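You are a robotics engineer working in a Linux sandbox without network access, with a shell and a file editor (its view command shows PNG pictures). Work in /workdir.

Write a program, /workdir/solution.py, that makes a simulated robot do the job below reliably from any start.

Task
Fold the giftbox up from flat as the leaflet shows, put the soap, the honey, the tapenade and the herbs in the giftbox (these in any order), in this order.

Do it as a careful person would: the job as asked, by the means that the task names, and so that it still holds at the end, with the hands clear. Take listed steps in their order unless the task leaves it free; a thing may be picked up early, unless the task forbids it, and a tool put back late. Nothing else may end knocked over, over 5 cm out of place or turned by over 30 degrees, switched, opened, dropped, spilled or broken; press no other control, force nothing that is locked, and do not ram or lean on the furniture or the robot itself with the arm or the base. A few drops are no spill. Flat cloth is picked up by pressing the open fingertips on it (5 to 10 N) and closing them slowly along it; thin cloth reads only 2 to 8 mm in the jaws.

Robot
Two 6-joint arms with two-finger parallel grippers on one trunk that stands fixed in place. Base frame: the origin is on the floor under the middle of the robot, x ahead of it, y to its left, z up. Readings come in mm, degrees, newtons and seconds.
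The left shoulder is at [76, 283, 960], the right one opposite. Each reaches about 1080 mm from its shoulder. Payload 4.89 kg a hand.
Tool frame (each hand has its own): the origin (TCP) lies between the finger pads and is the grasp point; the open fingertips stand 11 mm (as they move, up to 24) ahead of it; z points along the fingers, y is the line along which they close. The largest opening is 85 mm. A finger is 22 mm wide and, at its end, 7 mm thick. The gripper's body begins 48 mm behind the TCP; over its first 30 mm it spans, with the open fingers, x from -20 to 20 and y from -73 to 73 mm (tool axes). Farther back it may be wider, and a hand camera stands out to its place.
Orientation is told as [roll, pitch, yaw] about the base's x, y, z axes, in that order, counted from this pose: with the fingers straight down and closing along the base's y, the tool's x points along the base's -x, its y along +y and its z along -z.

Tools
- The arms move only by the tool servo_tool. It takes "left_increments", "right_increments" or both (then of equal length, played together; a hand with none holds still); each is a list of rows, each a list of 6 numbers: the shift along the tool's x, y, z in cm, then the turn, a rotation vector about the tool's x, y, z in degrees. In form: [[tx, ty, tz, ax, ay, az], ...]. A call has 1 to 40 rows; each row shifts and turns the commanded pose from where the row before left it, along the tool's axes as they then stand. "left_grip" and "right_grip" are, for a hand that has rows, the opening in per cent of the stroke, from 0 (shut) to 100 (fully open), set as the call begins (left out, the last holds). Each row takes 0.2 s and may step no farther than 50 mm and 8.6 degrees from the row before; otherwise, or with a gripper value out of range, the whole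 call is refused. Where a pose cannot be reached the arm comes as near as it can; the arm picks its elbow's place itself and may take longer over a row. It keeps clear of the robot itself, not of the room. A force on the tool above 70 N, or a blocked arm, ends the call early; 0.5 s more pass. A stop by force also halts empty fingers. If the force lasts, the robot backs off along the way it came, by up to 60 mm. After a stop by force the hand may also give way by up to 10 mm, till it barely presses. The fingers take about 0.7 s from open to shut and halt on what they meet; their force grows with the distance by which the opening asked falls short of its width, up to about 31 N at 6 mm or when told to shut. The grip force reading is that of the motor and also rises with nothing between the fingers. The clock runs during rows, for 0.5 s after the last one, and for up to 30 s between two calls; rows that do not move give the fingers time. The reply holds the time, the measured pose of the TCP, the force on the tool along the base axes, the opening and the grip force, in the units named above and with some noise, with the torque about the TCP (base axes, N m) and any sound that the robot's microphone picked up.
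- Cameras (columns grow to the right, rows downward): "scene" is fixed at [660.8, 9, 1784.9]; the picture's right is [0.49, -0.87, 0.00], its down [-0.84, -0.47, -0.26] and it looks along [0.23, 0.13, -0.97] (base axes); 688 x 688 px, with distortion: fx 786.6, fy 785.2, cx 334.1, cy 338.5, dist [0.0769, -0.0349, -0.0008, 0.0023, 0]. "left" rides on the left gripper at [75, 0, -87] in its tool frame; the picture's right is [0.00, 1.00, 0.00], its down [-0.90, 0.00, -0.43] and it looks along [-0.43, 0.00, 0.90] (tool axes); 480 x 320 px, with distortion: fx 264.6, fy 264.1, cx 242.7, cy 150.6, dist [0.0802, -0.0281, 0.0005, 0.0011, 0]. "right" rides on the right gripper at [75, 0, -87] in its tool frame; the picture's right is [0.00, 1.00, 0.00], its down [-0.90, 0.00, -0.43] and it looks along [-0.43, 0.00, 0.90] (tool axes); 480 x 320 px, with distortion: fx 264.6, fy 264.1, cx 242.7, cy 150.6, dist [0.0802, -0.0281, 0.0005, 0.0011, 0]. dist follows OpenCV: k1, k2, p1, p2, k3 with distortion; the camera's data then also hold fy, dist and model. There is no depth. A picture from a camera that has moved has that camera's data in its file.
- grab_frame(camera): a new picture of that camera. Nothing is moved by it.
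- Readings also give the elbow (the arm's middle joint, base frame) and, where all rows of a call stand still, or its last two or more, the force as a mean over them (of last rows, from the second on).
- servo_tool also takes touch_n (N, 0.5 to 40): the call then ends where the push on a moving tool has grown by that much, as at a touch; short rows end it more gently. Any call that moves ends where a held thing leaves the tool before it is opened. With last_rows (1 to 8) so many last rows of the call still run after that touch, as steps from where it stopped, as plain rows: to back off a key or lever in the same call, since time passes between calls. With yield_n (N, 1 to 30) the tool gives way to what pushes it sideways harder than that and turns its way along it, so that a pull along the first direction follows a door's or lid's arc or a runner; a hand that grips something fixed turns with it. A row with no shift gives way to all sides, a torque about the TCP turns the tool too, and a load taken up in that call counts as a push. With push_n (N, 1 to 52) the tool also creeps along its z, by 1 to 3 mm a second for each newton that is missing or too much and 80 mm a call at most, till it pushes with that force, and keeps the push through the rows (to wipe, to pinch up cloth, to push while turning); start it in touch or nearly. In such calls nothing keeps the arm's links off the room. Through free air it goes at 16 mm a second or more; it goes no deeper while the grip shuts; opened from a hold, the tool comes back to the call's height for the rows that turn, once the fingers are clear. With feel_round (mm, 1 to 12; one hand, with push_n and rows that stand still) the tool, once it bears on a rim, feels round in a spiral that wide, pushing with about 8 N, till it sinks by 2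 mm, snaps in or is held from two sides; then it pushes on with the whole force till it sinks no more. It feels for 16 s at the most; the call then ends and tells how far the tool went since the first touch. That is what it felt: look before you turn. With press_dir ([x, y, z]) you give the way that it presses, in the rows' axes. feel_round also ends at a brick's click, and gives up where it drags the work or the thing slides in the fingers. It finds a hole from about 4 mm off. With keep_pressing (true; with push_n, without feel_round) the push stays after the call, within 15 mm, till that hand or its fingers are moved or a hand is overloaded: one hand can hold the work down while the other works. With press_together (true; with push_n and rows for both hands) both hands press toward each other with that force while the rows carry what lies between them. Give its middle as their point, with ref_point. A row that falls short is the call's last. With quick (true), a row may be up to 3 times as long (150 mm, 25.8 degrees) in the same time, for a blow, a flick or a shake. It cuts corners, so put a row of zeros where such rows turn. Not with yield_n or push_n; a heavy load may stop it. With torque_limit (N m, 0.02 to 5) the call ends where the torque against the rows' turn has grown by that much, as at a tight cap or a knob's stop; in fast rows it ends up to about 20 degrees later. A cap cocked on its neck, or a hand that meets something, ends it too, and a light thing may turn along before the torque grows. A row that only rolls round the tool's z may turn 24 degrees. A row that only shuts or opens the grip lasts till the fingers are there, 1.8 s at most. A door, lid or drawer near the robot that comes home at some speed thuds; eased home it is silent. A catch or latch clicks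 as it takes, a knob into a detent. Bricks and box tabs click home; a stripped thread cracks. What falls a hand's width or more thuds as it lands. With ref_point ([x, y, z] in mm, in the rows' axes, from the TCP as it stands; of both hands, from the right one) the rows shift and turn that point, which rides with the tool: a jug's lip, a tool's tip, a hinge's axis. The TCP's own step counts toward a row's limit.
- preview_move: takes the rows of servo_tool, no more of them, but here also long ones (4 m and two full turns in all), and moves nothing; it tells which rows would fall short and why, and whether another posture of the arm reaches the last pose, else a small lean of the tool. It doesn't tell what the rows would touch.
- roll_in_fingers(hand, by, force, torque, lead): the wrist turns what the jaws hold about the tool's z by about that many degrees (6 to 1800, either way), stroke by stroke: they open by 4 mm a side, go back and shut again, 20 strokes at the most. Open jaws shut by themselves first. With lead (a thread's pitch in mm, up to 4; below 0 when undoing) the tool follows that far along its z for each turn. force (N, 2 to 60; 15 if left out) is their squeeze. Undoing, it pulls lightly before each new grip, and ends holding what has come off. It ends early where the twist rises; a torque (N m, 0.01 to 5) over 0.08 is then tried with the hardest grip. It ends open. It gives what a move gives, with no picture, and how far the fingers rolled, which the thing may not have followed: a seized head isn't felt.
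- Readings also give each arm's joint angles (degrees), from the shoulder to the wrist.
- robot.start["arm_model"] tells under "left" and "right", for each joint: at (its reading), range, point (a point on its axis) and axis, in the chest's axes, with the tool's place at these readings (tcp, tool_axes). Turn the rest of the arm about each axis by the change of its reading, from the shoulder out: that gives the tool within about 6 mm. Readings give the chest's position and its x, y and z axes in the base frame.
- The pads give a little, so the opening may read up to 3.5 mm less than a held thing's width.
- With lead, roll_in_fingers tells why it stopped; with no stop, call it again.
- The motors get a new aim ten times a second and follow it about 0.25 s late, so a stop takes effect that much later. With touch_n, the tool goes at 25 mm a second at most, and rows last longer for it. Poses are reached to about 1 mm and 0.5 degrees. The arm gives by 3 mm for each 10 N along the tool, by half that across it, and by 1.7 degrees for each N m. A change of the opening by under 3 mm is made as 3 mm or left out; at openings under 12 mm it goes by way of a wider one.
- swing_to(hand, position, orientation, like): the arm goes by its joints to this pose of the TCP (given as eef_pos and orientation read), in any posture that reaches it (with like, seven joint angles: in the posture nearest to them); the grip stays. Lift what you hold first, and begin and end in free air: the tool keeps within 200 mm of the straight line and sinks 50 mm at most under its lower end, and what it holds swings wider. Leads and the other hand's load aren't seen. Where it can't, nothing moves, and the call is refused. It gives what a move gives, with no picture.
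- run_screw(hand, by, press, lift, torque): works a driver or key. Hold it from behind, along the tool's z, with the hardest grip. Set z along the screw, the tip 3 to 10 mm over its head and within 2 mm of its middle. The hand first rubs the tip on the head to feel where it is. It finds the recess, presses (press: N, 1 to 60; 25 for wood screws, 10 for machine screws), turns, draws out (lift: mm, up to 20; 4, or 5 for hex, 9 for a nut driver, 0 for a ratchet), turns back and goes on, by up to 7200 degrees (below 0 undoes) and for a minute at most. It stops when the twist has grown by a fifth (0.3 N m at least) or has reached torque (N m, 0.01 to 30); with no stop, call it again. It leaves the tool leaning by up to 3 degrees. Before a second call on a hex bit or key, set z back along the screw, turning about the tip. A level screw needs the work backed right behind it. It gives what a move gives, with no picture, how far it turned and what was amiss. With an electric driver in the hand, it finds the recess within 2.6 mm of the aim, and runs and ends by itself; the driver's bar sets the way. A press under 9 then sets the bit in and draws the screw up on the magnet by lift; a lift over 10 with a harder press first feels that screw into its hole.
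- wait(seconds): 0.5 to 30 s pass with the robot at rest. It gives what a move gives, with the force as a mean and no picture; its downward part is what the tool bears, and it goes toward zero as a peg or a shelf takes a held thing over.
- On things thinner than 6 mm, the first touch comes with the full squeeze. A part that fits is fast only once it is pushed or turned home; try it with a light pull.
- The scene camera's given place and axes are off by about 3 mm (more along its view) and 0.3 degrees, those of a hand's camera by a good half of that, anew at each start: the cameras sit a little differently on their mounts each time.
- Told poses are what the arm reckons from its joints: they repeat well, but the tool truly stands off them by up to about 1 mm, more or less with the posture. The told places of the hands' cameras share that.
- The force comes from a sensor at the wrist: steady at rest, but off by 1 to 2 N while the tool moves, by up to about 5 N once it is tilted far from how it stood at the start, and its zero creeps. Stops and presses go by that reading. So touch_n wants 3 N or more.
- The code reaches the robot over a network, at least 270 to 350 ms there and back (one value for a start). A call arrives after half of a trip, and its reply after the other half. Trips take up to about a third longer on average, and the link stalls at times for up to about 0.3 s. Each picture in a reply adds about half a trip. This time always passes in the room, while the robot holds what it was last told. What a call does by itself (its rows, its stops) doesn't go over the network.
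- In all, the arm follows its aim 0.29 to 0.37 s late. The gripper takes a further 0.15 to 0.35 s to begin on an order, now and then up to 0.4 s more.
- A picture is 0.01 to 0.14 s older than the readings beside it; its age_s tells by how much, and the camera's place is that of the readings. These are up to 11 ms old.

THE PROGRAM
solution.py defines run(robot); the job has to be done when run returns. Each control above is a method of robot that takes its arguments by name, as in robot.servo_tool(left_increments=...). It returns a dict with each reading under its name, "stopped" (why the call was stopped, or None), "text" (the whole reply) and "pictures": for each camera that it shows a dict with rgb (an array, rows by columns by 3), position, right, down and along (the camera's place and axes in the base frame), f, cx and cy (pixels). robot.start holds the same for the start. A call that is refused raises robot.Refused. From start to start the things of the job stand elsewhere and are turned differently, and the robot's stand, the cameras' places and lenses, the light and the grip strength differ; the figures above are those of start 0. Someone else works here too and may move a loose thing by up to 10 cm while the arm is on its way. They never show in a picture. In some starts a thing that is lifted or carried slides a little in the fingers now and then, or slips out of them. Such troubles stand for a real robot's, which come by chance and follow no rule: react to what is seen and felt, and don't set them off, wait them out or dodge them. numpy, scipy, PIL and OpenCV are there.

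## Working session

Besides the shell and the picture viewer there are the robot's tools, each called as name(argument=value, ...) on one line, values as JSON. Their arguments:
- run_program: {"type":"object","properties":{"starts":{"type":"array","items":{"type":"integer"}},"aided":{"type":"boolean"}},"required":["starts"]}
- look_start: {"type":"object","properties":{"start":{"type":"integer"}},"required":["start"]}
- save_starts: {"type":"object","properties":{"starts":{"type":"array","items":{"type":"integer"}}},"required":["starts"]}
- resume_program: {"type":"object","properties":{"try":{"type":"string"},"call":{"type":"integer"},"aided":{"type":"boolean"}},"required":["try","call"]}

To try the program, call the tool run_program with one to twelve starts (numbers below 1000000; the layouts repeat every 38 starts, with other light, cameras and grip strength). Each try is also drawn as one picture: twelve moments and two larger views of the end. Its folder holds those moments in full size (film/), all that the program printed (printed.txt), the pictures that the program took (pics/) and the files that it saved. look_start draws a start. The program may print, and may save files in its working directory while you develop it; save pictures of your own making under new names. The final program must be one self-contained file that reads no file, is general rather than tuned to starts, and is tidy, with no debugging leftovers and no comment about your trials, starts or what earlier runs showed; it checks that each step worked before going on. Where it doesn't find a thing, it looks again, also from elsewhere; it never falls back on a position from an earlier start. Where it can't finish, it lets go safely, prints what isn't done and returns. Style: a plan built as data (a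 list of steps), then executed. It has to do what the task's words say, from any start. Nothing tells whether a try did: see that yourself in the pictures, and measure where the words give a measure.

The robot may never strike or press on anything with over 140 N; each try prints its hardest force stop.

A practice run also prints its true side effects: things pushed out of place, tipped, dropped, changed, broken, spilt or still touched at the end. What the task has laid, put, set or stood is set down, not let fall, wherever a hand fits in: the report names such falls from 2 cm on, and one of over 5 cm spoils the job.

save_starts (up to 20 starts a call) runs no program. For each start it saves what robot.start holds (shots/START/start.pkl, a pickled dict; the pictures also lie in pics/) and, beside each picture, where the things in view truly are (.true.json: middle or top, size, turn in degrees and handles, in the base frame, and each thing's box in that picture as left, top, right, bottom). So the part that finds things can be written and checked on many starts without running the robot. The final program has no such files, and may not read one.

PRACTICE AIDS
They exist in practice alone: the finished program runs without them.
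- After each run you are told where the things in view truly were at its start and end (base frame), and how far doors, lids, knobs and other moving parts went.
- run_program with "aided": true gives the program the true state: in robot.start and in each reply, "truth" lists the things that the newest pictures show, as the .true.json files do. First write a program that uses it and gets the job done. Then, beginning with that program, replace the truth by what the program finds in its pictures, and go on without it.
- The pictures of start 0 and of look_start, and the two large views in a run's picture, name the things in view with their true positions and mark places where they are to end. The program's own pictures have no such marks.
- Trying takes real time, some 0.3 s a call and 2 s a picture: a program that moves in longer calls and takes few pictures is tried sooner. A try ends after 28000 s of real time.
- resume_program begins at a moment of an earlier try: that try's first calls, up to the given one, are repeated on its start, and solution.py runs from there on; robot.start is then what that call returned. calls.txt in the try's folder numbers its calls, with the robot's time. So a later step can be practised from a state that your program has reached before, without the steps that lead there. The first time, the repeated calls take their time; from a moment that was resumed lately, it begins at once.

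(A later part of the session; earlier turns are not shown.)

run_program(starts=[4,5,8,9,16,22,24,33], aided=true)

```text
start 4: the program ran to its end; ended at 782 s after 351 calls; force stops 0; side effects: none; picture: runs/030_start4/film.png
truly, at the start (base frame, mm): giftbox middle [783.0, 53.0, 766.0], turned -81.0 degrees; soap middle [993.0, 158.0, 786.0], turned -76.0 degrees; giftbox inside top [787.0, 54.0, 767.0], turned -81.0 degrees; honey middle [995.0, 268.0, 796.0], turned -91.0 degrees; tapenade middle [982.0, -191.0, 796.0], turned -97.0 degrees; herbs middle [995.0, -82.0, 798.0], turned -97.0 degrees; giftbox left front ear middle [684.0, 154.0, 766.0], turned to 0.0 degrees (shut 90.0, open 0.0); giftbox left inner wall middle [757.0, 212.0, 766.0], turned to 0.0 degrees (shut 90.0, open 0.0); giftbox left wall top middle [761.0, 189.0, 766.0], turned to 0.0 degrees (shut 90.0, open 0.0); giftbox front wall middle [701.0, 40.0, 766.0], turned to 0.0 degrees (shut 90.0, open 0.0); giftbox left outer wall middle [765.0, 165.0, 766.0], turned to 0.0 degrees (shut 90.0, open 0.0); giftbox right front ear middle [721.0, -73.0, 766.0], turned to 0.0 degrees (shut 90.0, open 0.0); giftbox left back ear middle [845.0, 180.0, 766.0], turned to 0.0 degrees (shut 90.0, open 0.0); giftbox right inner wall middle [809.0, -106.0, 766.0], turned to 0.0 degrees (shut 90.0, open 0.0); giftbox right wall top middle [805.0, -82.0, 766.0], turned to 0.0 degrees (shut 90.0, open 0.0); giftbox right outer wall middle [801.0, -58.0, 766.0], turned to 0.0 degrees (shut 90.0, open 0.0)
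truly, at the end (base frame, mm): giftbox middle [740.0, 47.0, 766.0], turned 89.0 degrees; soap middle [769.0, 74.0, 780.0], turned -91.0 degrees; giftbox inside top [736.0, 47.0, 767.0], turned 89.0 degrees; honey middle [765.0, 2.0, 790.0], turned -92.0 degrees; tapenade middle [710.0, 4.0, 790.0], turned -98.0 degrees; herbs middle [711.0, 85.0, 792.0], turned -98.0 degrees; giftbox left wall top middle [738.0, -42.0, 810.0], turned to 85.1 degrees (shut 90.0, open 0.0); giftbox right wall top middle [742.0, 136.0, 810.0], turned to 84.1 degrees (shut 90.0, open 0.0); giftbox left outer wall middle [738.0, -44.0, 788.0], turned to 89.4 degrees (shut 90.0, open 0.0); giftbox left inner wall middle [738.0, -39.0, 789.0], turned to 93.9 degrees (shut 90.0, open 0.0); giftbox right outer wall middle [742.0, 138.0, 788.0], turned to 89.4 degrees (shut 90.0, open 0.0); giftbox right inner wall middle [742.0, 133.0, 789.0], turned to 94.9 degrees (shut 90.0, open 0.0); giftbox left front ear middle [774.0, -42.0, 788.0], turned to 89.5 degrees (shut 90.0, open 0.0); giftbox back wall middle [678.0, 48.0, 788.0], turned to 89.3 degrees (shut 90.0, open 0.0)
truly, parts that move: giftbox left front ear turns from 90 (shut) to 0 (open) degrees: 0 at the start, -10.2 to 155.7 on the way, 89.5 at the end; giftbox left inner wall turns from 90 (shut) to 0 (open) degrees: 0 at the start, 0 to 102.8 on the way, 93.9 at the end; giftbox left wall top turns from 90 (shut) to 0 (open) degrees: 0 at the start, 0 to 103.8 on the way, 85.1 at the end; giftbox front wall turns from 90 (shut) to 0 (open) degrees: 0 at the start, 0 to 142.7 on the way, 85.8 at the end; giftbox left outer wall turns from 90 (shut) to 0 (open) degrees: 0 at the start, 0 to 90.6 on the way, 89.4 at the end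; giftbox right front ear turns from 90 (shut) to 0 (open) degrees: 0 at the start, -10.2 to 154.6 on the way, 89.5 at the end; giftbox left back ear turns from 90 (shut) to 0 (open) degrees: 0 at the start, -7.6 to 162.9 on the way, 89.5 at the end; giftbox right inner wall turns from 90 (shut) to 0 (open) degrees: 0 at the start, 0 to 102.8 on the way, 94.9 at the end

start 5: the program ran to its end; ended at 423 s after 184 calls; force stops 0; side effects: none; picture: runs/030_start5/film.png
truly, at the start (base frame, mm): giftbox middle [722.0, 27.0, 766.0], turned 103.0 degrees; soap middle [892.0, 220.0, 786.0], turned -83.0 degrees; giftbox inside top [718.0, 26.0, 767.0], turned 103.0 degrees; honey middle [907.0, 329.0, 796.0], turned -98.0 degrees; tapenade middle [934.0, -143.0, 796.0], turned -94.0 degrees; herbs middle [942.0, -33.0, 798.0], turned -94.0 degrees; giftbox left back ear middle [667.0, -103.0, 766.0], turned to 0.0 degrees (shut 90.0, open 0.0); giftbox back wall middle [641.0, 9.0, 766.0], turned to -0.0 degrees (shut 90.0, open 0.0); giftbox right inner wall middle [687.0, 185.0, 766.0], turned to 0.0 degrees (shut 90.0, open 0.0); giftbox left wall top middle [752.0, -107.0, 766.0], turned to 0.0 degrees (shut 90.0, open 0.0); giftbox left outer wall middle [746.0, -83.0, 766.0], turned to 0.0 degrees (shut 90.0, open 0.0); giftbox left inner wall middle [757.0, -130.0, 766.0], turned to 0.0 degrees (shut 90.0, open 0.0); giftbox right wall top middle [692.0, 161.0, 766.0], turned to 0.0 degrees (shut 90.0, open 0.0); giftbox right outer wall middle [697.0, 137.0, 766.0], turned to 0.0 degrees (shut 90.0, open 0.0); giftbox right front ear middle [776.0, 157.0, 766.0], turned to 0.0 degrees (shut 90.0, open 0.0); giftbox right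 back ear middle [617.0, 122.0, 766.0], turned to 0.0 degrees (shut 90.0, open 0.0)
truly, at the end (base frame, mm): giftbox middle [609.0, 32.0, 766.0], turned -80.0 degrees; soap middle [892.0, 220.0, 786.0], turned -83.0 degrees; giftbox inside top [613.0, 33.0, 767.0], turned -80.0 degrees; honey middle [907.0, 329.0, 796.0], turned -98.0 degrees; tapenade middle [934.0, -143.0, 796.0], turned -94.0 degrees; herbs middle [942.0, -33.0, 798.0], turned -94.0 degrees; giftbox right inner wall middle [634.0, -109.0, 813.0], turned to 1.3 degrees (shut 90.0, open 0.0); giftbox right wall top middle [631.0, -92.0, 797.0], turned to 1.3 degrees (shut 90.0, open 0.0); giftbox left inner wall middle [584.0, 175.0, 811.0], turned to 1.3 degrees (shut 90.0, open 0.0); giftbox right front ear middle [583.0, -62.0, 793.0], turned to 90.9 degrees (shut 90.0, open 0.0); giftbox right outer wall middle [628.0, -74.0, 781.0], turned to 40.9 degrees (shut 90.0, open 0.0); giftbox left wall top middle [587.0, 157.0, 795.0], turned to 1.3 degrees (shut 90.0, open 0.0); giftbox right back ear middle [665.0, -52.0, 793.0], turned to 81.2 degrees (shut 90.0, open 0.0); giftbox left outer wall middle [590.0, 139.0, 780.0], turned to 38.8 degrees (shut 90.0, open 0.0); giftbox left back ear middle [633.0, 130.0, 793.0], turned to 81.9 degrees (shut 90.0, open 0.0); giftbox left front ear middle [552.0, 114.0, 793.0], turned to 85.3 degrees (shut 90.0, open 0.0)
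truly, parts that move: giftbox left back ear turns from 90 (shut) to 0 (open) degrees: 0 at the start, -7.3 to 155 on the way, 81.9 at the end; giftbox back wall turns from 90 (shut) to 0 (open) degrees: -0 at the start, -0 to 141.2 on the way, 75.1 at the end; giftbox right inner wall turns from 90 (shut) to 0 (open) degrees: 0 at the start, 0 to 2.3 on the way, 1.3 at the end; giftbox left wall top turns from 90 (shut) to 0 (open) degrees: 0 at the start, 0 to 3.5 on the way, 1.3 at the end; giftbox left outer wall turns from 90 (shut) to 0 (open) degrees: 0 at the start, 0 to 84.3 on the way, 38.8 at the end; giftbox left inner wall turns from 90 (shut) to 0 (open) degrees: 0 at the start, 0 to 2.5 on the way, 1.3 at the end; giftbox right wall top turns from 90 (shut) to 0 (open) degrees: 0 at the start, 0 to 3.1 on the way, 1.3 at the end; giftbox right outer wall turns from 90 (shut) to 0 (open) degrees: 0 at the start, 0 to 85.3 on the way, 40.9 at the end

start 8: the program ran to its end; ended at 461 s after 187 calls; force stops 0; side effects: none; picture: runs/030_start8/film.png
truly, at the start (base frame, mm): giftbox middle [778.0, 27.0, 766.0], turned 113.0 degrees; soap middle [993.0, 158.0, 786.0], turned -76.0 degrees; giftbox inside top [774.0, 25.0, 767.0], turned 113.0 degrees; honey middle [995.0, 268.0, 796.0], turned -91.0 degrees; tapenade middle [946.0, -188.0, 796.0], turned -102.0 degrees; herbs middle [969.0, -80.0, 798.0], turned -102.0 degrees; giftbox left back ear middle [747.0, -111.0, 766.0], turned to 0.0 degrees (shut 90.0, open 0.0); giftbox back wall middle [701.0, -5.0, 766.0], turned to -0.0 degrees (shut 90.0, open 0.0); giftbox left wall top middle [831.0, -100.0, 766.0], turned to 0.0 degrees (shut 90.0, open 0.0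); giftbox left inner wall middle [840.0, -122.0, 766.0], turned to 0.0 degrees (shut 90.0, open 0.0); giftbox left outer wall middle [822.0, -77.0, 766.0], turned to 0.0 degrees (shut 90.0, open 0.0); giftbox right inner wall middle [715.0, 176.0, 766.0], turned to 0.0 degrees (shut 90.0, open 0.0); giftbox right back ear middle [658.0, 101.0, 766.0], turned to 0.0 degrees (shut 90.0, open 0.0); giftbox right wall top middle [724.0, 154.0, 766.0], turned to 0.0 degrees (shut 90.0, open 0.0); giftbox right outer wall middle [734.0, 131.0, 766.0], turned to 0.0 degrees (shut 90.0, open 0.0); giftbox left front ear middle [897.0, -47.0, 766.0], turned to 0.0 degrees (shut 90.0, open 0.0)
truly, at the end (base frame, mm): giftbox middle [661.0, 29.0, 766.0], turned -83.0 degrees; soap middle [993.0, 158.0, 786.0], turned -76.0 degrees; giftbox inside top [665.0, 30.0, 767.0], turned -83.0 degrees; honey middle [995.0, 268.0, 796.0], turned -91.0 degrees; tapenade middle [946.0, -188.0, 796.0], turned -102.0 degrees; herbs middle [969.0, -80.0, 798.0], turned -102.0 degrees; giftbox right inner wall middle [678.0, -113.0, 813.0], turned to 1.3 degrees (shut 90.0, open 0.0); giftbox right wall top middle [676.0, -96.0, 797.0], turned to 1.3 degrees (shut 90.0, open 0.0); giftbox left inner wall middle [643.0, 174.0, 809.0], turned to 1.3 degrees (shut 90.0, open 0.0); giftbox right front ear middle [631.0, -63.0, 793.0], turned to 92.2 degrees (shut 90.0, open 0.0); giftbox right outer wall middle [674.0, -78.0, 781.0], turned to 40.9 degrees (shut 90.0, open 0.0); giftbox left wall top middle [645.0, 156.0, 794.0], turned to 1.3 degrees (shut 90.0, open 0.0); giftbox right back ear middle [712.0, -57.0, 792.0], turned to 81.9 degrees (shut 90.0, open 0.0); giftbox left outer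 wall middle [647.0, 137.0, 779.0], turned to 36.9 degrees (shut 90.0, open 0.0); giftbox left front ear middle [609.0, 114.0, 793.0], turned to 84.8 degrees (shut 90.0, open 0.0); giftbox left back ear middle [690.0, 125.0, 792.0], turned to 83.0 degrees (shut 90.0, open 0.0)
truly, parts that move: giftbox left back ear turns from 90 (shut) to 0 (open) degrees: 0 at the start, -7.4 to 155.3 on the way, 83 at the end; giftbox back wall turns from 90 (shut) to 0 (open) degrees: -0 at the start, -0 to 141.3 on the way, 89.9 at the end; giftbox left wall top turns from 90 (shut) to 0 (open) degrees: 0 at the start, 0 to 5.1 on the way, 1.3 at the end; giftbox left inner wall turns from 90 (shut) to 0 (open) degrees: 0 at the start, 0 to 4.2 on the way, 1.3 at the end; giftbox left outer wall turns from 90 (shut) to 0 (open) degrees: 0 at the start, 0 to 81.2 on the way, 36.9 at the end; giftbox right inner wall turns from 90 (shut) to 0 (open) degrees: 0 at the start, 0 to 2.4 on the way, 1.3 at the end; giftbox right back ear turns from 90 (shut) to 0 (open) degrees: 0 at the start, -7.4 to 154.3 on the way, 81.9 at the end; giftbox right wall top turns from 90 (shut) to 0 (open) degrees: 0 at the start, 0 to 3.4 on the way, 1.3 at the end

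start 9: the program ran to its end; ended at 770 s after 348 calls; force stops 0; side effects: none; picture: runs/030_start9/film.png
truly, at the start (base frame, mm): giftbox middle [794.0, 12.0, 766.0], turned -121.0 degrees; soap middle [989.0, 161.0, 786.0], turned -72.0 degrees; giftbox inside top [797.0, 10.0, 767.0], turned -121.0 degrees; honey middle [984.0, 271.0, 796.0], turned -87.0 degrees; tapenade middle [991.0, -190.0, 796.0], turned -87.0 degrees; herbs middle [985.0, -81.0, 798.0], turned -87.0 degrees; giftbox right inner wall middle [711.0, -127.0, 766.0], turned to 0.0 degrees (shut 90.0, open 0.0); giftbox right wall top middle [723.0, -106.0, 766.0], turned to 0.0 degrees (shut 90.0, open 0.0); giftbox right outer wall middle [736.0, -85.0, 766.0], turned to 0.0 degrees (shut 90.0, open 0.0); giftbox right front ear middle [665.0, -45.0, 766.0], turned to 0.0 degrees (shut 90.0, open 0.0); giftbox front wall middle [723.0, 54.0, 766.0], turned to 0.0 degrees (shut 90.0, open 0.0); giftbox right back ear middle [805.0, -129.0, 766.0], turned to 0.0 degrees (shut 90.0, open 0.0); giftbox left front ear middle [783.0, 152.0, 766.0], turned to 0.0 degrees (shut 90.0, open 0.0); giftbox back wall middle [865.0, -31.0, 766.0], turned to -0.0 degrees (shut 90.0, open 0.0); giftbox left outer wall middle [852.0, 108.0, 766.0], turned to 0.0 degrees (shut 90.0, open 0.0); giftbox left wall top middle [864.0, 129.0, 766.0], turned to 0.0 degrees (shut 90.0, open 0.0)
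truly, at the end (base frame, mm): giftbox middle [736.0, 49.0, 766.0], turned 89.0 degrees; soap middle [765.0, 75.0, 780.0], turned -90.0 degrees; giftbox inside top [732.0, 49.0, 767.0], turned 89.0 degrees; honey middle [760.0, 4.0, 790.0], turned -88.0 degrees; tapenade middle [708.0, 5.0, 790.0], turned -87.0 degrees; herbs middle [707.0, 85.0, 792.0], turned -87.0 degrees; giftbox right wall top middle [737.0, 138.0, 810.0], turned to 84.0 degrees (shut 90.0, open 0.0); giftbox left wall top middle [735.0, -39.0, 810.0], turned to 88.1 degrees (shut 90.0, open 0.0); giftbox right outer wall middle [737.0, 140.0, 788.0], turned to 89.4 degrees (shut 90.0, open 0.0); giftbox left outer wall middle [735.0, -42.0, 788.0], turned to 89.3 degrees (shut 90.0, open 0.0); giftbox right inner wall middle [737.0, 135.0, 789.0], turned to 95.0 degrees (shut 90.0, open 0.0); giftbox left inner wall middle [735.0, -37.0, 789.0], turned to 91.0 degrees (shut 90.0, open 0.0); giftbox back wall middle [675.0, 50.0, 788.0], turned to 90.1 degrees (shut 90.0, open 0.0)
truly, parts that move: giftbox right inner wall turns from 90 (shut) to 0 (open) degrees: 0 at the start, 0 to 106.6 on the way, 95 at the end; giftbox right wall top turns from 90 (shut) to 0 (open) degrees: 0 at the start, 0 to 103.9 on the way, 84 at the end; giftbox right outer wall turns from 90 (shut) to 0 (open) degrees: 0 at the start, 0 to 90.4 on the way, 89.4 at the end; giftbox right front ear turns from 90 (shut) to 0 (open) degrees: 0 at the start, -9.4 to 153.1 on the way, 89.5 at the end; giftbox front wall turns from 90 (shut) to 0 (open) degrees: 0 at the start, 0 to 142.3 on the way, 87.2 at the end; giftbox right back ear turns from 90 (shut) to 0 (open) degrees: 0 at the start, -8.6 to 159.2 on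 the way, 89.5 at the end; giftbox left front ear turns from 90 (shut) to 0 (open) degrees: 0 at the start, -9.4 to 155.2 on the way, 89.5 at the end; giftbox back wall turns from 90 (shut) to 0 (open) degrees: -0 at the start, -0 to 142 on the way, 90.1 at the end

start 16: the program ran to its end; ended at 703 s after 319 calls; force stops 0; side effects: none; picture: runs/030_start16/film.png
truly, at the start (base frame, mm): giftbox middle [761.0, 229.0, 766.0], turned 97.0 degrees; soap middle [984.0, 270.0, 786.0], turned -75.0 degrees; giftbox inside top [757.0, 228.0, 767.0], turned 97.0 degrees; honey middle [984.0, 380.0, 796.0], turned -90.0 degrees; tapenade middle [986.0, -92.0, 796.0], turned -91.0 degrees; herbs middle [988.0, 18.0, 798.0], turned -91.0 degrees; giftbox left back ear middle [694.0, 105.0, 766.0], turned to 0.0 degrees (shut 90.0, open 0.0); giftbox right back ear middle [666.0, 333.0, 766.0], turned to 0.0 degrees (shut 90.0, open 0.0); giftbox left inner wall middle [780.0, 69.0, 766.0], turned to 0.0 degrees (shut 90.0, open 0.0); giftbox left wall top middle [777.0, 93.0, 766.0], turned to 0.0 degrees (shut 90.0, open 0.0); giftbox back wall middle [678.0, 219.0, 766.0], turned to 0.0 degrees (shut 90.0, open 0.0); giftbox left outer wall middle [774.0, 117.0, 766.0], turned to 0.0 degrees (shut 90.0, open 0.0); giftbox right outer wall middle [747.0, 341.0, 766.0], turned to 0.0 degrees (shut 90.0, open 0.0); giftbox right wall top middle [744.0, 365.0, 766.0], turned to 0.0 degrees (shut 90.0, open 0.0); giftbox right inner wall middle [742.0, 389.0, 766.0], turned to 0.0 degrees (shut 90.0, open 0.0); giftbox left front ear middle [856.0, 125.0, 766.0], turned to 0.0 degrees (shut 90.0, open 0.0)
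truly, at the end (base frame, mm): giftbox middle [738.0, 49.0, 766.0], turned -91.0 degrees; soap middle [766.0, 75.0, 780.0], turned -91.0 degrees; giftbox inside top [742.0, 49.0, 767.0], turned -91.0 degrees; honey middle [764.0, 5.0, 790.0], turned -91.0 degrees; tapenade middle [710.0, 7.0, 790.0], turned -92.0 degrees; herbs middle [711.0, 86.0, 792.0], turned -92.0 degrees; giftbox right wall top middle [737.0, -40.0, 810.0], turned to 83.4 degrees (shut 90.0, open 0.0); giftbox right front ear middle [702.0, -39.0, 787.0], turned to 89.5 degrees (shut 90.0, open 0.0); giftbox left front ear middle [705.0, 138.0, 787.0], turned to 89.5 degrees (shut 90.0, open 0.0); giftbox left wall top middle [740.0, 138.0, 810.0], turned to 84.9 degrees (shut 90.0, open 0.0); giftbox right outer wall middle [737.0, -42.0, 788.0], turned to 89.4 degrees (shut 90.0, open 0.0); giftbox left outer wall middle [740.0, 140.0, 788.0], turned to 89.3 degrees (shut 90.0, open 0.0); giftbox right inner wall middle [737.0, -37.0, 789.0], turned to 95.6 degrees (shut 90.0, open 0.0); giftbox left inner wall middle [740.0, 135.0, 789.0], turned to 94.1 degrees (shut 90.0, open 0.0); giftbox right back ear middle [773.0, -40.0, 789.0], turned to 89.5 degrees (shut 90.0, open 0.0); giftbox left back ear middle [777.0, 137.0, 789.0], turned to 89.5 degrees (shut 90.0, open 0.0)
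truly, parts that move: giftbox left back ear turns from 90 (shut) to 0 (open) degrees: 0 at the start, -6.8 to 154.6 on the way, 89.5 at the end; giftbox right back ear turns from 90 (shut) to 0 (open) degrees: 0 at the start, -6.8 to 151.1 on the way, 89.5 at the end; giftbox left inner wall turns from 90 (shut) to 0 (open) degrees: 0 at the start, 0 to 105.8 on the way, 94.1 at the end; giftbox left wall top turns from 90 (shut) to 0 (open) degrees: 0 at the start, 0 to 104.5 on the way, 84.9 at the end; giftbox back wall turns from 90 (shut) to 0 (open) degrees: 0 at the start, 0 to 141 on the way, 84.4 at the end; giftbox left outer wall turns from 90 (shut) to 0 (open) degrees: 0 at the start, 0 to 90.6 on the way, 89.3 at the end; giftbox right outer wall turns from 90 (shut) to 0 (open) degrees: 0 at the start, 0 to 90.9 on the way, 89.4 at the end; giftbox right wall top turns from 90 (shut) to 0 (open) degrees: 0 at the start, 0 to 100.7 on the way, 83.4 at the end

start 22: the program ran to its end; ended at 727 s after 330 calls; force stops 0; side effects: none; picture: runs/030_start22/film.png
truly, at the start (base frame, mm): giftbox middle [743.0, 169.0, 766.0], turned -83.0 degrees; soap middle [928.0, 208.0, 786.0], turned -70.0 degrees; giftbox inside top [747.0, 169.0, 767.0], turned -83.0 degrees; honey middle [919.0, 318.0, 796.0], turned -85.0 degrees; tapenade middle [903.0, -149.0, 796.0], turned -90.0 degrees; herbs middle [902.0, -39.0, 798.0], turned -90.0 degrees; giftbox left front ear middle [649.0, 273.0, 766.0], turned to 0.0 degrees (shut 90.0, open 0.0); giftbox right front ear middle [676.0, 45.0, 766.0], turned to 0.0 degrees (shut 90.0, open 0.0); giftbox front wall middle [661.0, 159.0, 766.0], turned to 0.0 degrees (shut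 90.0, open 0.0); giftbox left inner wall middle [724.0, 329.0, 766.0], turned to 0.0 degrees (shut 90.0, open 0.0); giftbox left wall top middle [727.0, 305.0, 766.0], turned to 0.0 degrees (shut 90.0, open 0.0); giftbox left outer wall middle [730.0, 281.0, 766.0], turned to 0.0 degrees (shut 90.0, open 0.0); giftbox right inner wall middle [762.0, 8.0, 766.0], turned to 0.0 degrees (shut 90.0, open 0.0); giftbox right wall top middle [759.0, 32.0, 766.0], turned to 0.0 degrees (shut 90.0, open 0.0); giftbox right outer wall middle [756.0, 56.0, 766.0], turned to 0.0 degrees (shut 90.0, open 0.0); giftbox left back ear middle [811.0, 292.0, 766.0], turned to 0.0 degrees (shut 90.0, open 0.0)
truly, at the end (base frame, mm): giftbox middle [690.0, 48.0, 766.0], turned 90.0 degrees; soap middle [720.0, 76.0, 780.0], turned -91.0 degrees; giftbox inside top [686.0, 48.0, 767.0], turned 90.0 degrees; honey middle [716.0, 6.0, 790.0], turned -82.0 degrees; tapenade middle [662.0, 2.0, 790.0], turned -90.0 degrees; herbs middle [663.0, 82.0, 792.0], turned -91.0 degrees; giftbox left wall top middle [689.0, -41.0, 810.0], turned to 84.7 degrees (shut 90.0, open 0.0); giftbox right wall top middle [691.0, 137.0, 810.0], turned to 82.9 degrees (shut 90.0, open 0.0); giftbox left outer wall middle [689.0, -43.0, 788.0], turned to 89.4 degrees (shut 90.0, open 0.0); giftbox right outer wall middle [691.0, 139.0, 788.0], turned to 89.4 degrees (shut 90.0, open 0.0); giftbox left inner wall middle [689.0, -38.0, 789.0], turned to 94.3 degrees (shut 90.0, open 0.0); giftbox right inner wall middle [691.0, 134.0, 789.0], turned to 96.1 degrees (shut 90.0, open 0.0); giftbox left front ear middle [726.0, -41.0, 789.0], turned to 89.5 degrees (shut 90.0, open 0.0); giftbox back wall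 middle [629.0, 48.0, 788.0], turned to 89.2 degrees (shut 90.0, open 0.0); gift tray middle [924.0, 258.0, 771.0], turned -85.0 degrees; giftbox front wall middle [753.0, 47.0, 788.0], turned to 84.7 degrees (shut 90.0, open 0.0)
truly, parts that move: giftbox left front ear turns from 90 (shut) to 0 (open) degrees: 0 at the start, -10.3 to 153.5 on the way, 89.5 at the end; giftbox right front ear turns from 90 (shut) to 0 (open) degrees: 0 at the start, -10.3 to 154.2 on the way, 89.5 at the end; giftbox front wall turns from 90 (shut) to 0 (open) degrees: 0 at the start, 0 to 142.8 on the way, 84.7 at the end; giftbox left inner wall turns from 90 (shut) to 0 (open) degrees: 0 at the start, 0 to 102.2 on the way, 94.3 at the end; giftbox left wall top turns from 90 (shut) to 0 (open) degrees: 0 at the start, 0 to 103.6 on the way, 84.7 at the end; giftbox left outer wall turns from 90 (shut) to 0 (open) degrees: 0 at the start, 0 to 90.6 on the way, 89.4 at the end; giftbox right inner wall turns from 90 (shut) to 0 (open) degrees: 0 at the start, 0 to 106.6 on the way, 96.1 at the end; giftbox right wall top turns from 90 (shut) to 0 (open) degrees: 0 at the start, 0 to 102.7 on the way, 82.9 at the end

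start 24: the program ran to its end; ended at 494 s after 211 calls; force stops 0; side effects: none; picture: runs/030_start24/film.png
truly, at the start (base frame, mm): giftbox middle [752.0, 115.0, 766.0], turned 104.0 degrees; soap middle [935.0, 192.0, 786.0], turned 110.0 degrees; giftbox inside top [748.0, 114.0, 767.0], turned 104.0 degrees; honey middle [944.0, 82.0, 796.0], turned 95.0 degrees; tapenade middle [927.0, -192.0, 796.0], turned -85.0 degrees; herbs middle [917.0, -82.0, 798.0], turned -85.0 degrees; giftbox right inner wall middle [714.0, 272.0, 766.0], turned to 0.0 degrees (shut 90.0, open 0.0); giftbox right wall top middle [719.0, 249.0, 766.0], turned to 0.0 degrees (shut 90.0, open 0.0); giftbox right back ear middle [645.0, 208.0, 766.0], turned to 0.0 degrees (shut 90.0, open 0.0); giftbox right outer wall middle [725.0, 225.0, 766.0], turned to 0.0 degrees (shut 90.0, open 0.0); giftbox right front ear middle [804.0, 246.0, 766.0], turned to 0.0 degrees (shut 90.0, open 0.0); giftbox back wall middle [671.0, 96.0, 766.0], turned to -0.0 degrees (shut 90.0, open 0.0); giftbox front wall middle [832.0, 135.0, 766.0], turned to 0.0 degrees (shut 90.0, open 0.0); giftbox left inner wall middle [789.0, -41.0, 766.0], turned to 0.0 degrees (shut 90.0, open 0.0); giftbox left back ear middle [699.0, -16.0, 766.0], turned to 0.0 degrees (shut 90.0, open 0.0); gift tray middle [922.0, -132.0, 771.0], turned -85.0 degrees
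truly, at the end (base frame, mm): giftbox middle [617.0, 51.0, 766.0], turned -96.0 degrees; soap middle [935.0, 192.0, 786.0], turned 110.0 degrees; giftbox inside top [621.0, 51.0, 767.0], turned -96.0 degrees; honey middle [944.0, 82.0, 796.0], turned 95.0 degrees; tapenade middle [927.0, -192.0, 796.0], turned -85.0 degrees; herbs middle [917.0, -82.0, 798.0], turned -85.0 degrees; giftbox right inner wall middle [602.0, -92.0, 812.0], turned to 1.3 degrees (shut 90.0, open 0.0); giftbox right wall top middle [604.0, -75.0, 796.0], turned to 1.3 degrees (shut 90.0, open 0.0); giftbox left wall top middle [630.0, 170.0, 802.0], turned to 25.4 degrees (shut 90.0, open 0.0); giftbox left inner wall middle [628.0, 152.0, 816.0], turned to 72.6 degrees (shut 90.0, open 0.0); giftbox right outer wall middle [606.0, -56.0, 780.0], turned to 40.2 degrees (shut 90.0, open 0.0); giftbox left front ear middle [586.0, 146.0, 793.0], turned to 84.9 degrees (shut 90.0, open 0.0); giftbox right back ear middle [648.0, -46.0, 792.0], turned to 80.3 degrees (shut 90.0, open 0.0); giftbox left outer wall middle [628.0, 155.0, 783.0], turned to 50.1 degrees (shut 90.0, open 0.0); giftbox right front ear middle [567.0, -32.0, 793.0], turned to 90.7 degrees (shut 90.0, open 0.0); giftbox left back ear middle [668.0, 139.0, 792.0], turned to 80.8 degrees (shut 90.0, open 0.0)
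truly, parts that move: giftbox right inner wall turns from 90 (shut) to 0 (open) degrees: 0 at the start, 0 to 2.6 on the way, 1.3 at the end; giftbox right wall top turns from 90 (shut) to 0 (open) degrees: 0 at the start, 0 to 3.8 on the way, 1.3 at the end; giftbox right back ear turns from 90 (shut) to 0 (open) degrees: 0 at the start, -8.8 to 151.6 on the way, 80.3 at the end; giftbox right outer wall turns from 90 (shut) to 0 (open) degrees: 0 at the start, 0 to 83.7 on the way, 40.2 at the end; giftbox right front ear turns from 90 (shut) to 0 (open) degrees: 0 at the start, -6.8 to 169.4 on the way, 90.7 at the end; giftbox back wall turns from 90 (shut) to 0 (open) degrees: -0 at the start, -0 to 142.1 on the way, 79 at the end; giftbox front wall turns from 90 (shut) to 0 (open) degrees: 0 at the start, 0 to 141 on the way, 80.9 at the end; giftbox left inner wall turns from 90 (shut) to 0 (open) degrees: 0 at the start, 0 to 126.3 on the way, 72.6 at the end

start 33: the program ran to its end; ended at 744 s after 344 calls; force stops 0; side effects: none; picture: runs/030_start33/film.png
truly, at the start (base frame, mm): giftbox middle [816.0, 176.0, 766.0], turned -83.0 degrees; soap middle [993.0, 208.0, 786.0], turned -71.0 degrees; giftbox inside top [820.0, 177.0, 767.0], turned -83.0 degrees; honey middle [986.0, 318.0, 796.0], turned -86.0 degrees; tapenade middle [907.0, -197.0, 796.0], turned 174.0 degrees; herbs middle [1017.0, -208.0, 798.0], turned 174.0 degrees; giftbox left front ear middle [721.0, 280.0, 766.0], turned to 0.0 degrees (shut 90.0, open 0.0); giftbox left inner wall middle [796.0, 336.0, 766.0], turned to 0.0 degrees (shut 90.0, open 0.0); giftbox left wall top middle [799.0, 313.0, 766.0], turned to 0.0 degrees (shut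 90.0, open 0.0); giftbox left outer wall middle [802.0, 289.0, 766.0], turned to 0.0 degrees (shut 90.0, open 0.0); giftbox front wall middle [734.0, 166.0, 766.0], turned to 0.0 degrees (shut 90.0, open 0.0); giftbox left back ear middle [883.0, 301.0, 766.0], turned to 0.0 degrees (shut 90.0, open 0.0); giftbox right front ear middle [750.0, 52.0, 766.0], turned to 0.0 degrees (shut 90.0, open 0.0)
truly, at the end (base frame, mm): giftbox middle [735.0, 48.0, 766.0], turned 89.0 degrees; soap middle [765.0, 75.0, 780.0], turned -91.0 degrees; giftbox inside top [731.0, 48.0, 767.0], turned 89.0 degrees; honey middle [760.0, 6.0, 790.0], turned -87.0 degrees; tapenade middle [706.0, 3.0, 790.0], turned 173.0 degrees; herbs middle [704.0, 83.0, 792.0], turned 172.0 degrees; giftbox left wall top middle [734.0, -41.0, 810.0], turned to 83.8 degrees (shut 90.0, open 0.0); giftbox right wall top middle [737.0, 137.0, 810.0], turned to 83.6 degrees (shut 90.0, open 0.0); giftbox left outer wall middle [734.0, -43.0, 788.0], turned to 89.4 degrees (shut 90.0, open 0.0); giftbox left inner wall middle [734.0, -38.0, 789.0], turned to 95.2 degrees (shut 90.0, open 0.0); giftbox right outer wall middle [737.0, 139.0, 788.0], turned to 89.4 degrees (shut 90.0, open 0.0); giftbox right inner wall middle [737.0, 134.0, 789.0], turned to 95.4 degrees (shut 90.0, open 0.0); giftbox left front ear middle [770.0, -41.0, 789.0], turned to 89.5 degrees (shut 90.0, open 0.0); giftbox back wall middle [674.0, 49.0, 788.0], turned to 89.4 degrees (shut 90.0, open 0.0)
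truly, parts that move: giftbox left front ear turns from 90 (shut) to 0 (open) degrees: 0 at the start, -13.2 to 155.6 on the way, 89.5 at the end; giftbox left inner wall turns from 90 (shut) to 0 (open) degrees: 0 at the start, 0 to 101 on the way, 95.2 at the end; giftbox left wall top turns from 90 (shut) to 0 (open) degrees: 0 at the start, 0 to 103.4 on the way, 83.8 at the end; giftbox left outer wall turns from 90 (shut) to 0 (open) degrees: 0 at the start, 0 to 90.7 on the way, 89.4 at the end; giftbox front wall turns from 90 (shut) to 0 (open) degrees: 0 at the start, 0 to 144.2 on the way, 84.3 at the end; giftbox left back ear turns from 90 (shut) to 0 (open) degrees: 0 at the start, -7.3 to 165.8 on the way, 89.5 at the end; giftbox right front ear turns from 90 (shut) to 0 (open) degrees: 0 at the start, -13.2 to 156.7 on the way, 89.5 at the end; giftbox right outer wall turns from 90 (shut) to 0 (open) degrees: 0 at the start, 0 to 90 on the way, 89.4 at the end
```

```bash
cd /workdir; python3 my/s.py 9
```

```text
029_start29 surv 19 q 0.95 err 4.2@11 pin 0.43 watch 0.81 fit .98 .95 .98 .92 in 1.00 1.00 1.00 1.00 F 22@6 The job is done.
   step 11 call .165 TROUBLE Trouble('the giftbox has moved')
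   step 12 call .202 TROUBLE Trouble('the right hand fell short of its aim')
030_start16 surv 17 q 0.96 err 2.2@12 pin 0.47 watch 0.83 fit .98 .96 .94 .92 in 1.00 1.00 1.00 1.00 F 21@10 The job is done.
030_start22 surv 18 q 0.95 err 1.8@11 pin 0.42 watch 0.81 fit .96 .95 .99 .92 in 1.00 1.00 1.00 0.96 F 21@12 The job is done.
   step 11 call .165 TROUBLE Trouble('the giftbox has moved')
030_start24 surv 13 q 0.91 err 1.9@11 pin 0.55 watch 0 fit in F 21@8 Not done: roll the left end wall over and lock it; roll the 
   step 11 call .191 TROUBLE Trouble('the end wall sprang open again')
   step 11 call .204 TROUBLE Trouble('the giftbox has moved')
030_start33 surv 19 q 0.91 err 1.1@16 pin 0.33 watch 0.85 fit .99 .95 .99 .88 in 1.00 1.00 1.00 1.00 F 19@8 The job is done.
   step 11 call .179 TROUBLE Trouble('the giftbox has moved')
030_start4 surv 19 q 0.91 err 1.6@16 pin 0.41 watch 0.85 fit .97 .95 .98 .89 in 1.00 1.00 1.00 1.00 F 21@12 The job is done.
   step 11 call .183 TROUBLE Trouble('the giftbox has moved')
030_start5 surv 11 q 0.98 err 2.0@9 pin 0.43 watch 0 fit in F 21@6 Not done: roll the left end wall over and lock it; roll the 
   step 11 call .155 TROUBLE Trouble('the giftbox has moved')
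   step 11 call .172 TROUBLE Trouble('the giftbox has moved')
030_start8 surv 11 q 0.98 err 3.4@4 pin 0.44 watch 0 fit in F 20@4 Not done: roll the left end wall over and lock it; roll the 
   step 11 call .164 TROUBLE Trouble('the giftbox has moved')
   step 11 call .180 TROUBLE Trouble('the giftbox has moved')
030_start9 surv 20 q 0.92 err 2.2@11 pin 0.43 watch 0.87 fit .98 .96 .98 .91 in 1.00 1.00 1.00 0.99 F 20@9 The job is done.
   step 10 call .155 TROUBLE Trouble('the right hand fell short of its aim')
   step 11 call .183 TROUBLE Trouble('the giftbox has moved')
   step 12 call .231 TEXT 231 ['heard: click, click']
```

```bash
cd /workdir/runs; grep -l -i "click" */log.txt */calls.txt */printed.txt 2>/dev/null; f(){ sed 's/  */ /g;s/\[ /[/g;s/ \]/]/g' | cut -c1-200; }; awk '/STEP 12/,/STEP 13/' 030_start9/log.txt | f | sed -n '6,18p;22,23p'; echo; awk '/STEP 12/,/STEP 13/' 028_start13/log.txt | f | sed -n '7,17p;21,22p'; echo;  awk '/STEP 12/,/STEP 13/' 030_start16/log.txt | f | sed -n '7,19p;21,24p'
```

```text
030_start9/log.txt
 .221 l [671.6 91.3 791.9] F [0.6 -0.7 19.7] w 0.0 oF 0.4 
 .222 r [670.4 -83.9 998.4] F [-0.3 0.2 0.6] w 84.7 oF 19.4 
 PIN q0.85 [675.1 56.2 764.6] -1.0 w-1=88 w+1=88 o+1=90 o-1=40 ERR [-0.9 2.2 -0.4] 0.0
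 .224 r [669.5 -136.5 806.4] F [-1. 1.1 -0.2] w 30.0 oF 19.5 
 .225 r [670.2 -58.2 865.9] F [0.1 0. 1.2] w 29.6 oF 19.8 
 .226 r [670. -24.8 831.8] F [0.3 -1.4 2.3] w 29.6 oF 19.7 
 .227 r [669.6 -23.3 819.9] F [0.1 2.2 1.7] w 27.4 oF 19.6 
 .228 r [670.3 -28.5 801.1] F [-0.2 3.6 6.2] w 19.6 oF 19.3 
 .229 r [670.5 -27.8 798.7] F [-1.9 6.1 14.2] w 19.6 oF 19.0 
 .230 r [670.6 -29.4 798.7] F [-1.3 7. 13.4] w 17.0 oF 18.9 
 .231 r [670.4 -34. 798.1] F [-1.7 1.5 10.5] w 6.7 oF 18.8 
 TEXT 231 ['heard: click, click']
 .232 r [670. -34.5 798.5] F [-0.1 0.5 0.9] w 80.3 oF 19.7 
 .237 l [692.9 130.9 1037.2] F [-0.3 -0.7 0.2] w 85.1 oF 0.8 
 SURVEYl q0.97 [675.3 55. 764.6] -1.2 w-1=88 w+1=88 o+1=90 o-1=90 ERR [0.3 1. -0.4] -0.2 BW=86 FW=87 LBE=90 LFE=90 LIW=91 LOW=89 LWT=88 RBE=90 RFE=90 RIW=96 ROW=89 RWT=84

 .175 r [673.4 -81.8 999.9] F [0. -0.6 -0.3] w 85.3 oF 19.3 
 PIN q0.84 [675.8 55.6 765.1] -0.7 w-1=85 w+1=93 o+1=90 o-1=41 ERR [-1.2 1.6 0.1] 0.3
 .177 r [671.7 -132.5 806.5] F [0.5 0.3 0.7] w 29.6 oF 19.3 
 .178 r [672.4 -54.3 868.8] F [0.4 -0.4 0.3] w 29.6 oF 19.6 
 .179 r [672.4 -20.3 834.6] F [1. -0.3 1.8] w 29.6 oF 19.3 
 .180 r [672.9 -22.1 830.7] F [-2.8 -8.5 18.2] w 28.9 oF 17.9 
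 .181 r [671.8 -24.7 810.5] F [0.4 -1.4 1.2] w 19.7 oF 1.6 stopped in row 5 (right hand): the held thing left the tool
 .182 r [676.4 -28.4 801.8] F [-0.2 0.9 1.1] w 22.1 oF 1.3 
 .183 r [676. -27.6 798.1] F [0.9 3.7 6.2] w 19.0 oF 1.4 
 .184 r [676.1 -31.3 794.7] F [0.4 0.1 0.5] w 11.9 oF 1.6 stopped in row 3 (right hand): the held thing left the tool
 .185 r [675.3 -31.3 795.] F [-0.1 0.4 0.4] w 11.9 oF 0.0 
 .189 l [676.9 95.2 922.9] F [-0.2 -0.1 -0.3] w 0.0 oF 0.1 
 .190 l [602.3 -19.5 1028.2] F [0.6 -0.3 -0.5] w 85.3 oF 0.2 

 .191 r [670.8 -87.4 997.7] F [-0.8 0.4 -0.5] w 85.1 oF 19.0 
 PIN q0.89 [673. 53.9 765.1] -0.6 w-1=88 w+1=88 o+1=90 o-1=38 ERR [-1. 2.9 0.1] 0.4
 .193 r [669.4 -140. 804.9] F [-0.1 -1.1 3.9] w 30.5 oF 18.9 
 .194 r [670.2 -61.7 866.2] F [-0.3 0.2 0.] w 30.0 oF 18.7 
 .195 r [671.1 -28.1 831.6] F [0.2 -0.7 1.4] w 30.0 oF 18.5 
 .196 r [671.4 -27.1 820.9] F [0.8 0.6 2.9] w 27.2 oF 18.6 
 .197 r [670.7 -31.3 806.6] F [-0.1 1.7 1.4] w 21.6 oF 1.8 stopped in row 5 (right hand): the held thing left the tool
 .198 r [672. -32. 802.5] F [-0.1 1.1 1.7] w 21.3 oF 1.9 
 .199 r [671.4 -31.9 796.6] F [0.3 3.1 3.3] w 18.8 oF 1.9 
 .200 r [671.7 -34.4 797.] F [-1.2 1.6 3.8] w 13.7 oF 2.6 
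 .201 r [671.5 -35.8 796.8] F [-1.6 1.3 5.1] w 6.4 oF 2.5 
 .202 r [671.1 -35.9 796.4] F [0. 0.8 -0.1] w 80.4 oF 2.6 
 .203 r [579.9 -300.2 1000.9] F [-0.3 1.2 0.2] w 80.4 oF 2.8 
 .205 l [598.8 -23. 1028.2] F [-0.1 1.1 -0.9] w 85.1 oF -0.3 
 .207 l [693.2 127.9 1037.9] F [1.3 0.3 -0.6] w 85.1 oF 0.2 
 SURVEYl q0.97 [672.8 52.3 765.1] -1.1 w-1=88 w+1=88 o+1=90 o-1=90 ERR [-2.2 -0.7 0.1] -0.1 BW=86 FW=85 LBE=90 LFE=90 LIW=94 LOW=89 LWT=85 RBE=90 RFE=90 RIW=97 ROW=89 RWT=82
STEP 13 slide the giftbox back from the edge call 208 t 477.8
```

```bash
cd /workdir/runs; f(){ sed 's/  */ /g;s/\[ /[/g;s/ \]/]/g' | cut -c1-200; }; awk '/STEP 11/,0' 030_start5/log.txt | f | sed -n '6,18p'; cat 030_start5/printed.txt; grep -B3 "fell short" 030_start9/log.txt 029_start29/log.txt -h | f; echo; awk '/STEP 11/,0' 030_start24/log.txt | f | sed -n '5,28p'
```

```text
 .153 r [620.2 -23.4 816.5] F [-0.6 -1.2 10.3] w 24.8 oF -0.7 
 .154 r [620.1 -23.7 816.1] F [0.1 -0.5 14.5] w 25.2 oF -0.6 
 .155 l [627. 191.8 999.3] F [-0.2 -0.3 -0.6] w 85.2 oF 14.7 
 PIN q0.43 [626.3 54. 765.] -0.9 w-1=69 w+1=73 o+1=42 o-1=43 ERR [-0.7 1. 0.] 0.1
 TROUBLE Trouble('the giftbox has moved')
Trouble when trying to roll the left end wall over and lock it: the giftbox has moved.
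 .157 l [579.4 399.5 998.7] F [-0.4 -0.1 -0.5] w 85.2 oF 14.4 
 .158 r [619.7 -22.8 817.1] F [0. -1.2 -0.4] w 44.0 oF -0.8 
Trouble when trying to roll the left end wall over and lock it: the right hand fell short of its aim.
 .159 r [619.5 -22.8 816.2] F [0.4 -0.5 -0.2] w 54.0 oF -0.8 
 .160 r [581.3 -302.2 992.1] F [0. -0.8 -0.3] w 54.0 oF -0.6 
Trouble when trying to roll the left end wall over and lock it: the right hand fell short of its aim.
 .161 r [581.3 -301.9 992.1] F [0. -0.8 -0.7] w 64.0 oF -0.3 
 .154 r [671.4 19.9 913.6] F [-1.3 0.6 -0.3] w 0.0 oF 0.5 
 .155 r [597.6 127.8 1029.] F [-0.6 0.5 -0.6] w 84.7 oF 0.6 
 SURVEYr q0.92 [677.7 53.4 764.6] -0.9 w-1=72 w+1=72 o+1=41 o-1=42 ERR [0.7 0.4 -0.4] 0.1 BW=71 FW=72 LBE=89 LFE=82 LOW=41 RBE=85 RFE=81 ROW=40
 TROUBLE Trouble('the right hand fell short of its aim')
Trouble when trying to raise the left end wall: the right hand fell short of its aim.
--
Trouble when trying to roll the left end wall over and lock it: the giftbox has moved.
 .185 l [580.1 399.3 999.8] F [0.6 0.1 0.4] w 84.7 oF 14.8 
 .186 r [675.1 -22.6 821.] F [-0.8 1. 4.1] w 45.9 oF 0.6 
Trouble when trying to roll the left end wall over and lock it: the right hand fell short of its aim.
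 .187 r [675. -22.8 821.] F [-0.4 0.4 4.8] w 58.1 oF 0.6 
 .188 r [580.1 -301.9 991.8] F [0.4 1.8 -0.1] w 55.1 oF 0.3 
Trouble when trying to roll the left end wall over and lock it: the right hand fell short of its aim.
--
 .201 l [649. 66.3 791.8] F [0.2 0.8 20.5] w 0.0 oF 0.7 
 .202 r [682.5 -102.3 998.2] F [0.1 -0.6 0.9] w 85.3 oF 21.3 
 PIN q0.99 [657.8 31.7 764.1] 12.2 w-1=88 w+1=88 o+1=90 o-1=42 ERR [-4.2 1.7 -0.9] 0.2
 TROUBLE Trouble('the right hand fell short of its aim')
Trouble when trying to roll the right end wall over and lock it: the right hand fell short of its aim.

 .172 r [617.8 -30.2 822.1] F [1.3 -0.2 2.9] w 25.7 oF -1.1 
 .173 r [618.6 -29.2 817.8] F [1.2 -0.4 12.6] w 24.0 oF -0.8 
 .174 l [626.1 189.6 997.3] F [0.2 0. -0.2] w 84.8 oF 11.4 
 PIN q0.56 [627.2 49.6 765.1] -0.1 w-1=75 w+1=74 o+1=39 o-1=41 ERR [6.2 0.6 0.1] 2.9
 .176 l [626. 243.3 805.] F [0.2 0.7 1.5] w 29.9 oF 8.1 
 .177 l [624.2 164.6 866.] F [0.2 0.8 -0.6] w 29.9 oF 8.3 
 .178 l [623.4 130.1 833.5] F [0.2 -0.5 5.1] w 31.6 oF 7.9 
 .179 l [623.2 127.5 826.1] F [-1.8 -4.4 12.2] w 30.8 oF 7.4 
 .180 l [623.5 128.7 826.6] F [-1.8 2.9 6.4] w 23.1 oF 2.4 stopped in row 2 (left hand): the held thing left the tool
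 .181 l [624.6 128.7 818.5] F [-0.2 -1.1 1.3] w 21.6 oF 2.0 stopped in row 4 (left hand): the held thing left the tool
 .182 l [625.6 133.3 807.9] F [0.1 -1.2 -1.3] w 19.6 oF 3.0 stopped in row 6 (left hand): the held thing left the tool
 .183 l [625.6 135.3 795.4] F [0.5 -1.4 0.] w 18.4 oF 2.5 
 .184 l [625.3 137.4 795.3] F [1. 1.1 -0.9] w 12.8 oF 2.9 
 .185 l [625. 138.6 796.1] F [-1.3 0.3 -1.7] w 7.7 oF 3.1 
 .186 l [626. 138.2 796.7] F [0.8 0.1 -0.9] w 80.4 oF 1.9 
 .187 l [580.1 399.5 1000.9] F [0.5 -0.3 -1.2] w 80.4 oF 2.0 
 .188 r [618.7 -29.3 945.3] F [1.4 -0.2 -0.3] w 22.8 oF -1.0 
 .189 r [549.9 124.8 1027.7] F [0.1 -1.1 0.2] w 85.2 oF -1.0 
 .191 r [644.1 -25.5 1037.1] F [1.1 1.1 0.6] w 85.2 oF -0.6 
 SURVEYr q0.97 [617.1 52.9 765.1] -6.3 w-1=74 w+1=78 o+1=49 o-1=40 ERR [0.1 1.9 0.1] -0.3 BW=76 FW=75 LBE=81 LFE=85 LIW=73 LOW=52 LWT=25 RBE=80 RFE=91 ROW=40
 TROUBLE Trouble('the end wall sprang open again')
Trouble when trying to roll the left end wall over and lock it: the end wall sprang open again.
 .193 r [579.4 -300.4 999.7] F [1.2 0.1 0.1] w 85.2 oF -1.1 
 .194 l [543.3 -22.5 1029.1] F [-0.1 -0.6 0.] w 85.2 oF 0.6 
```

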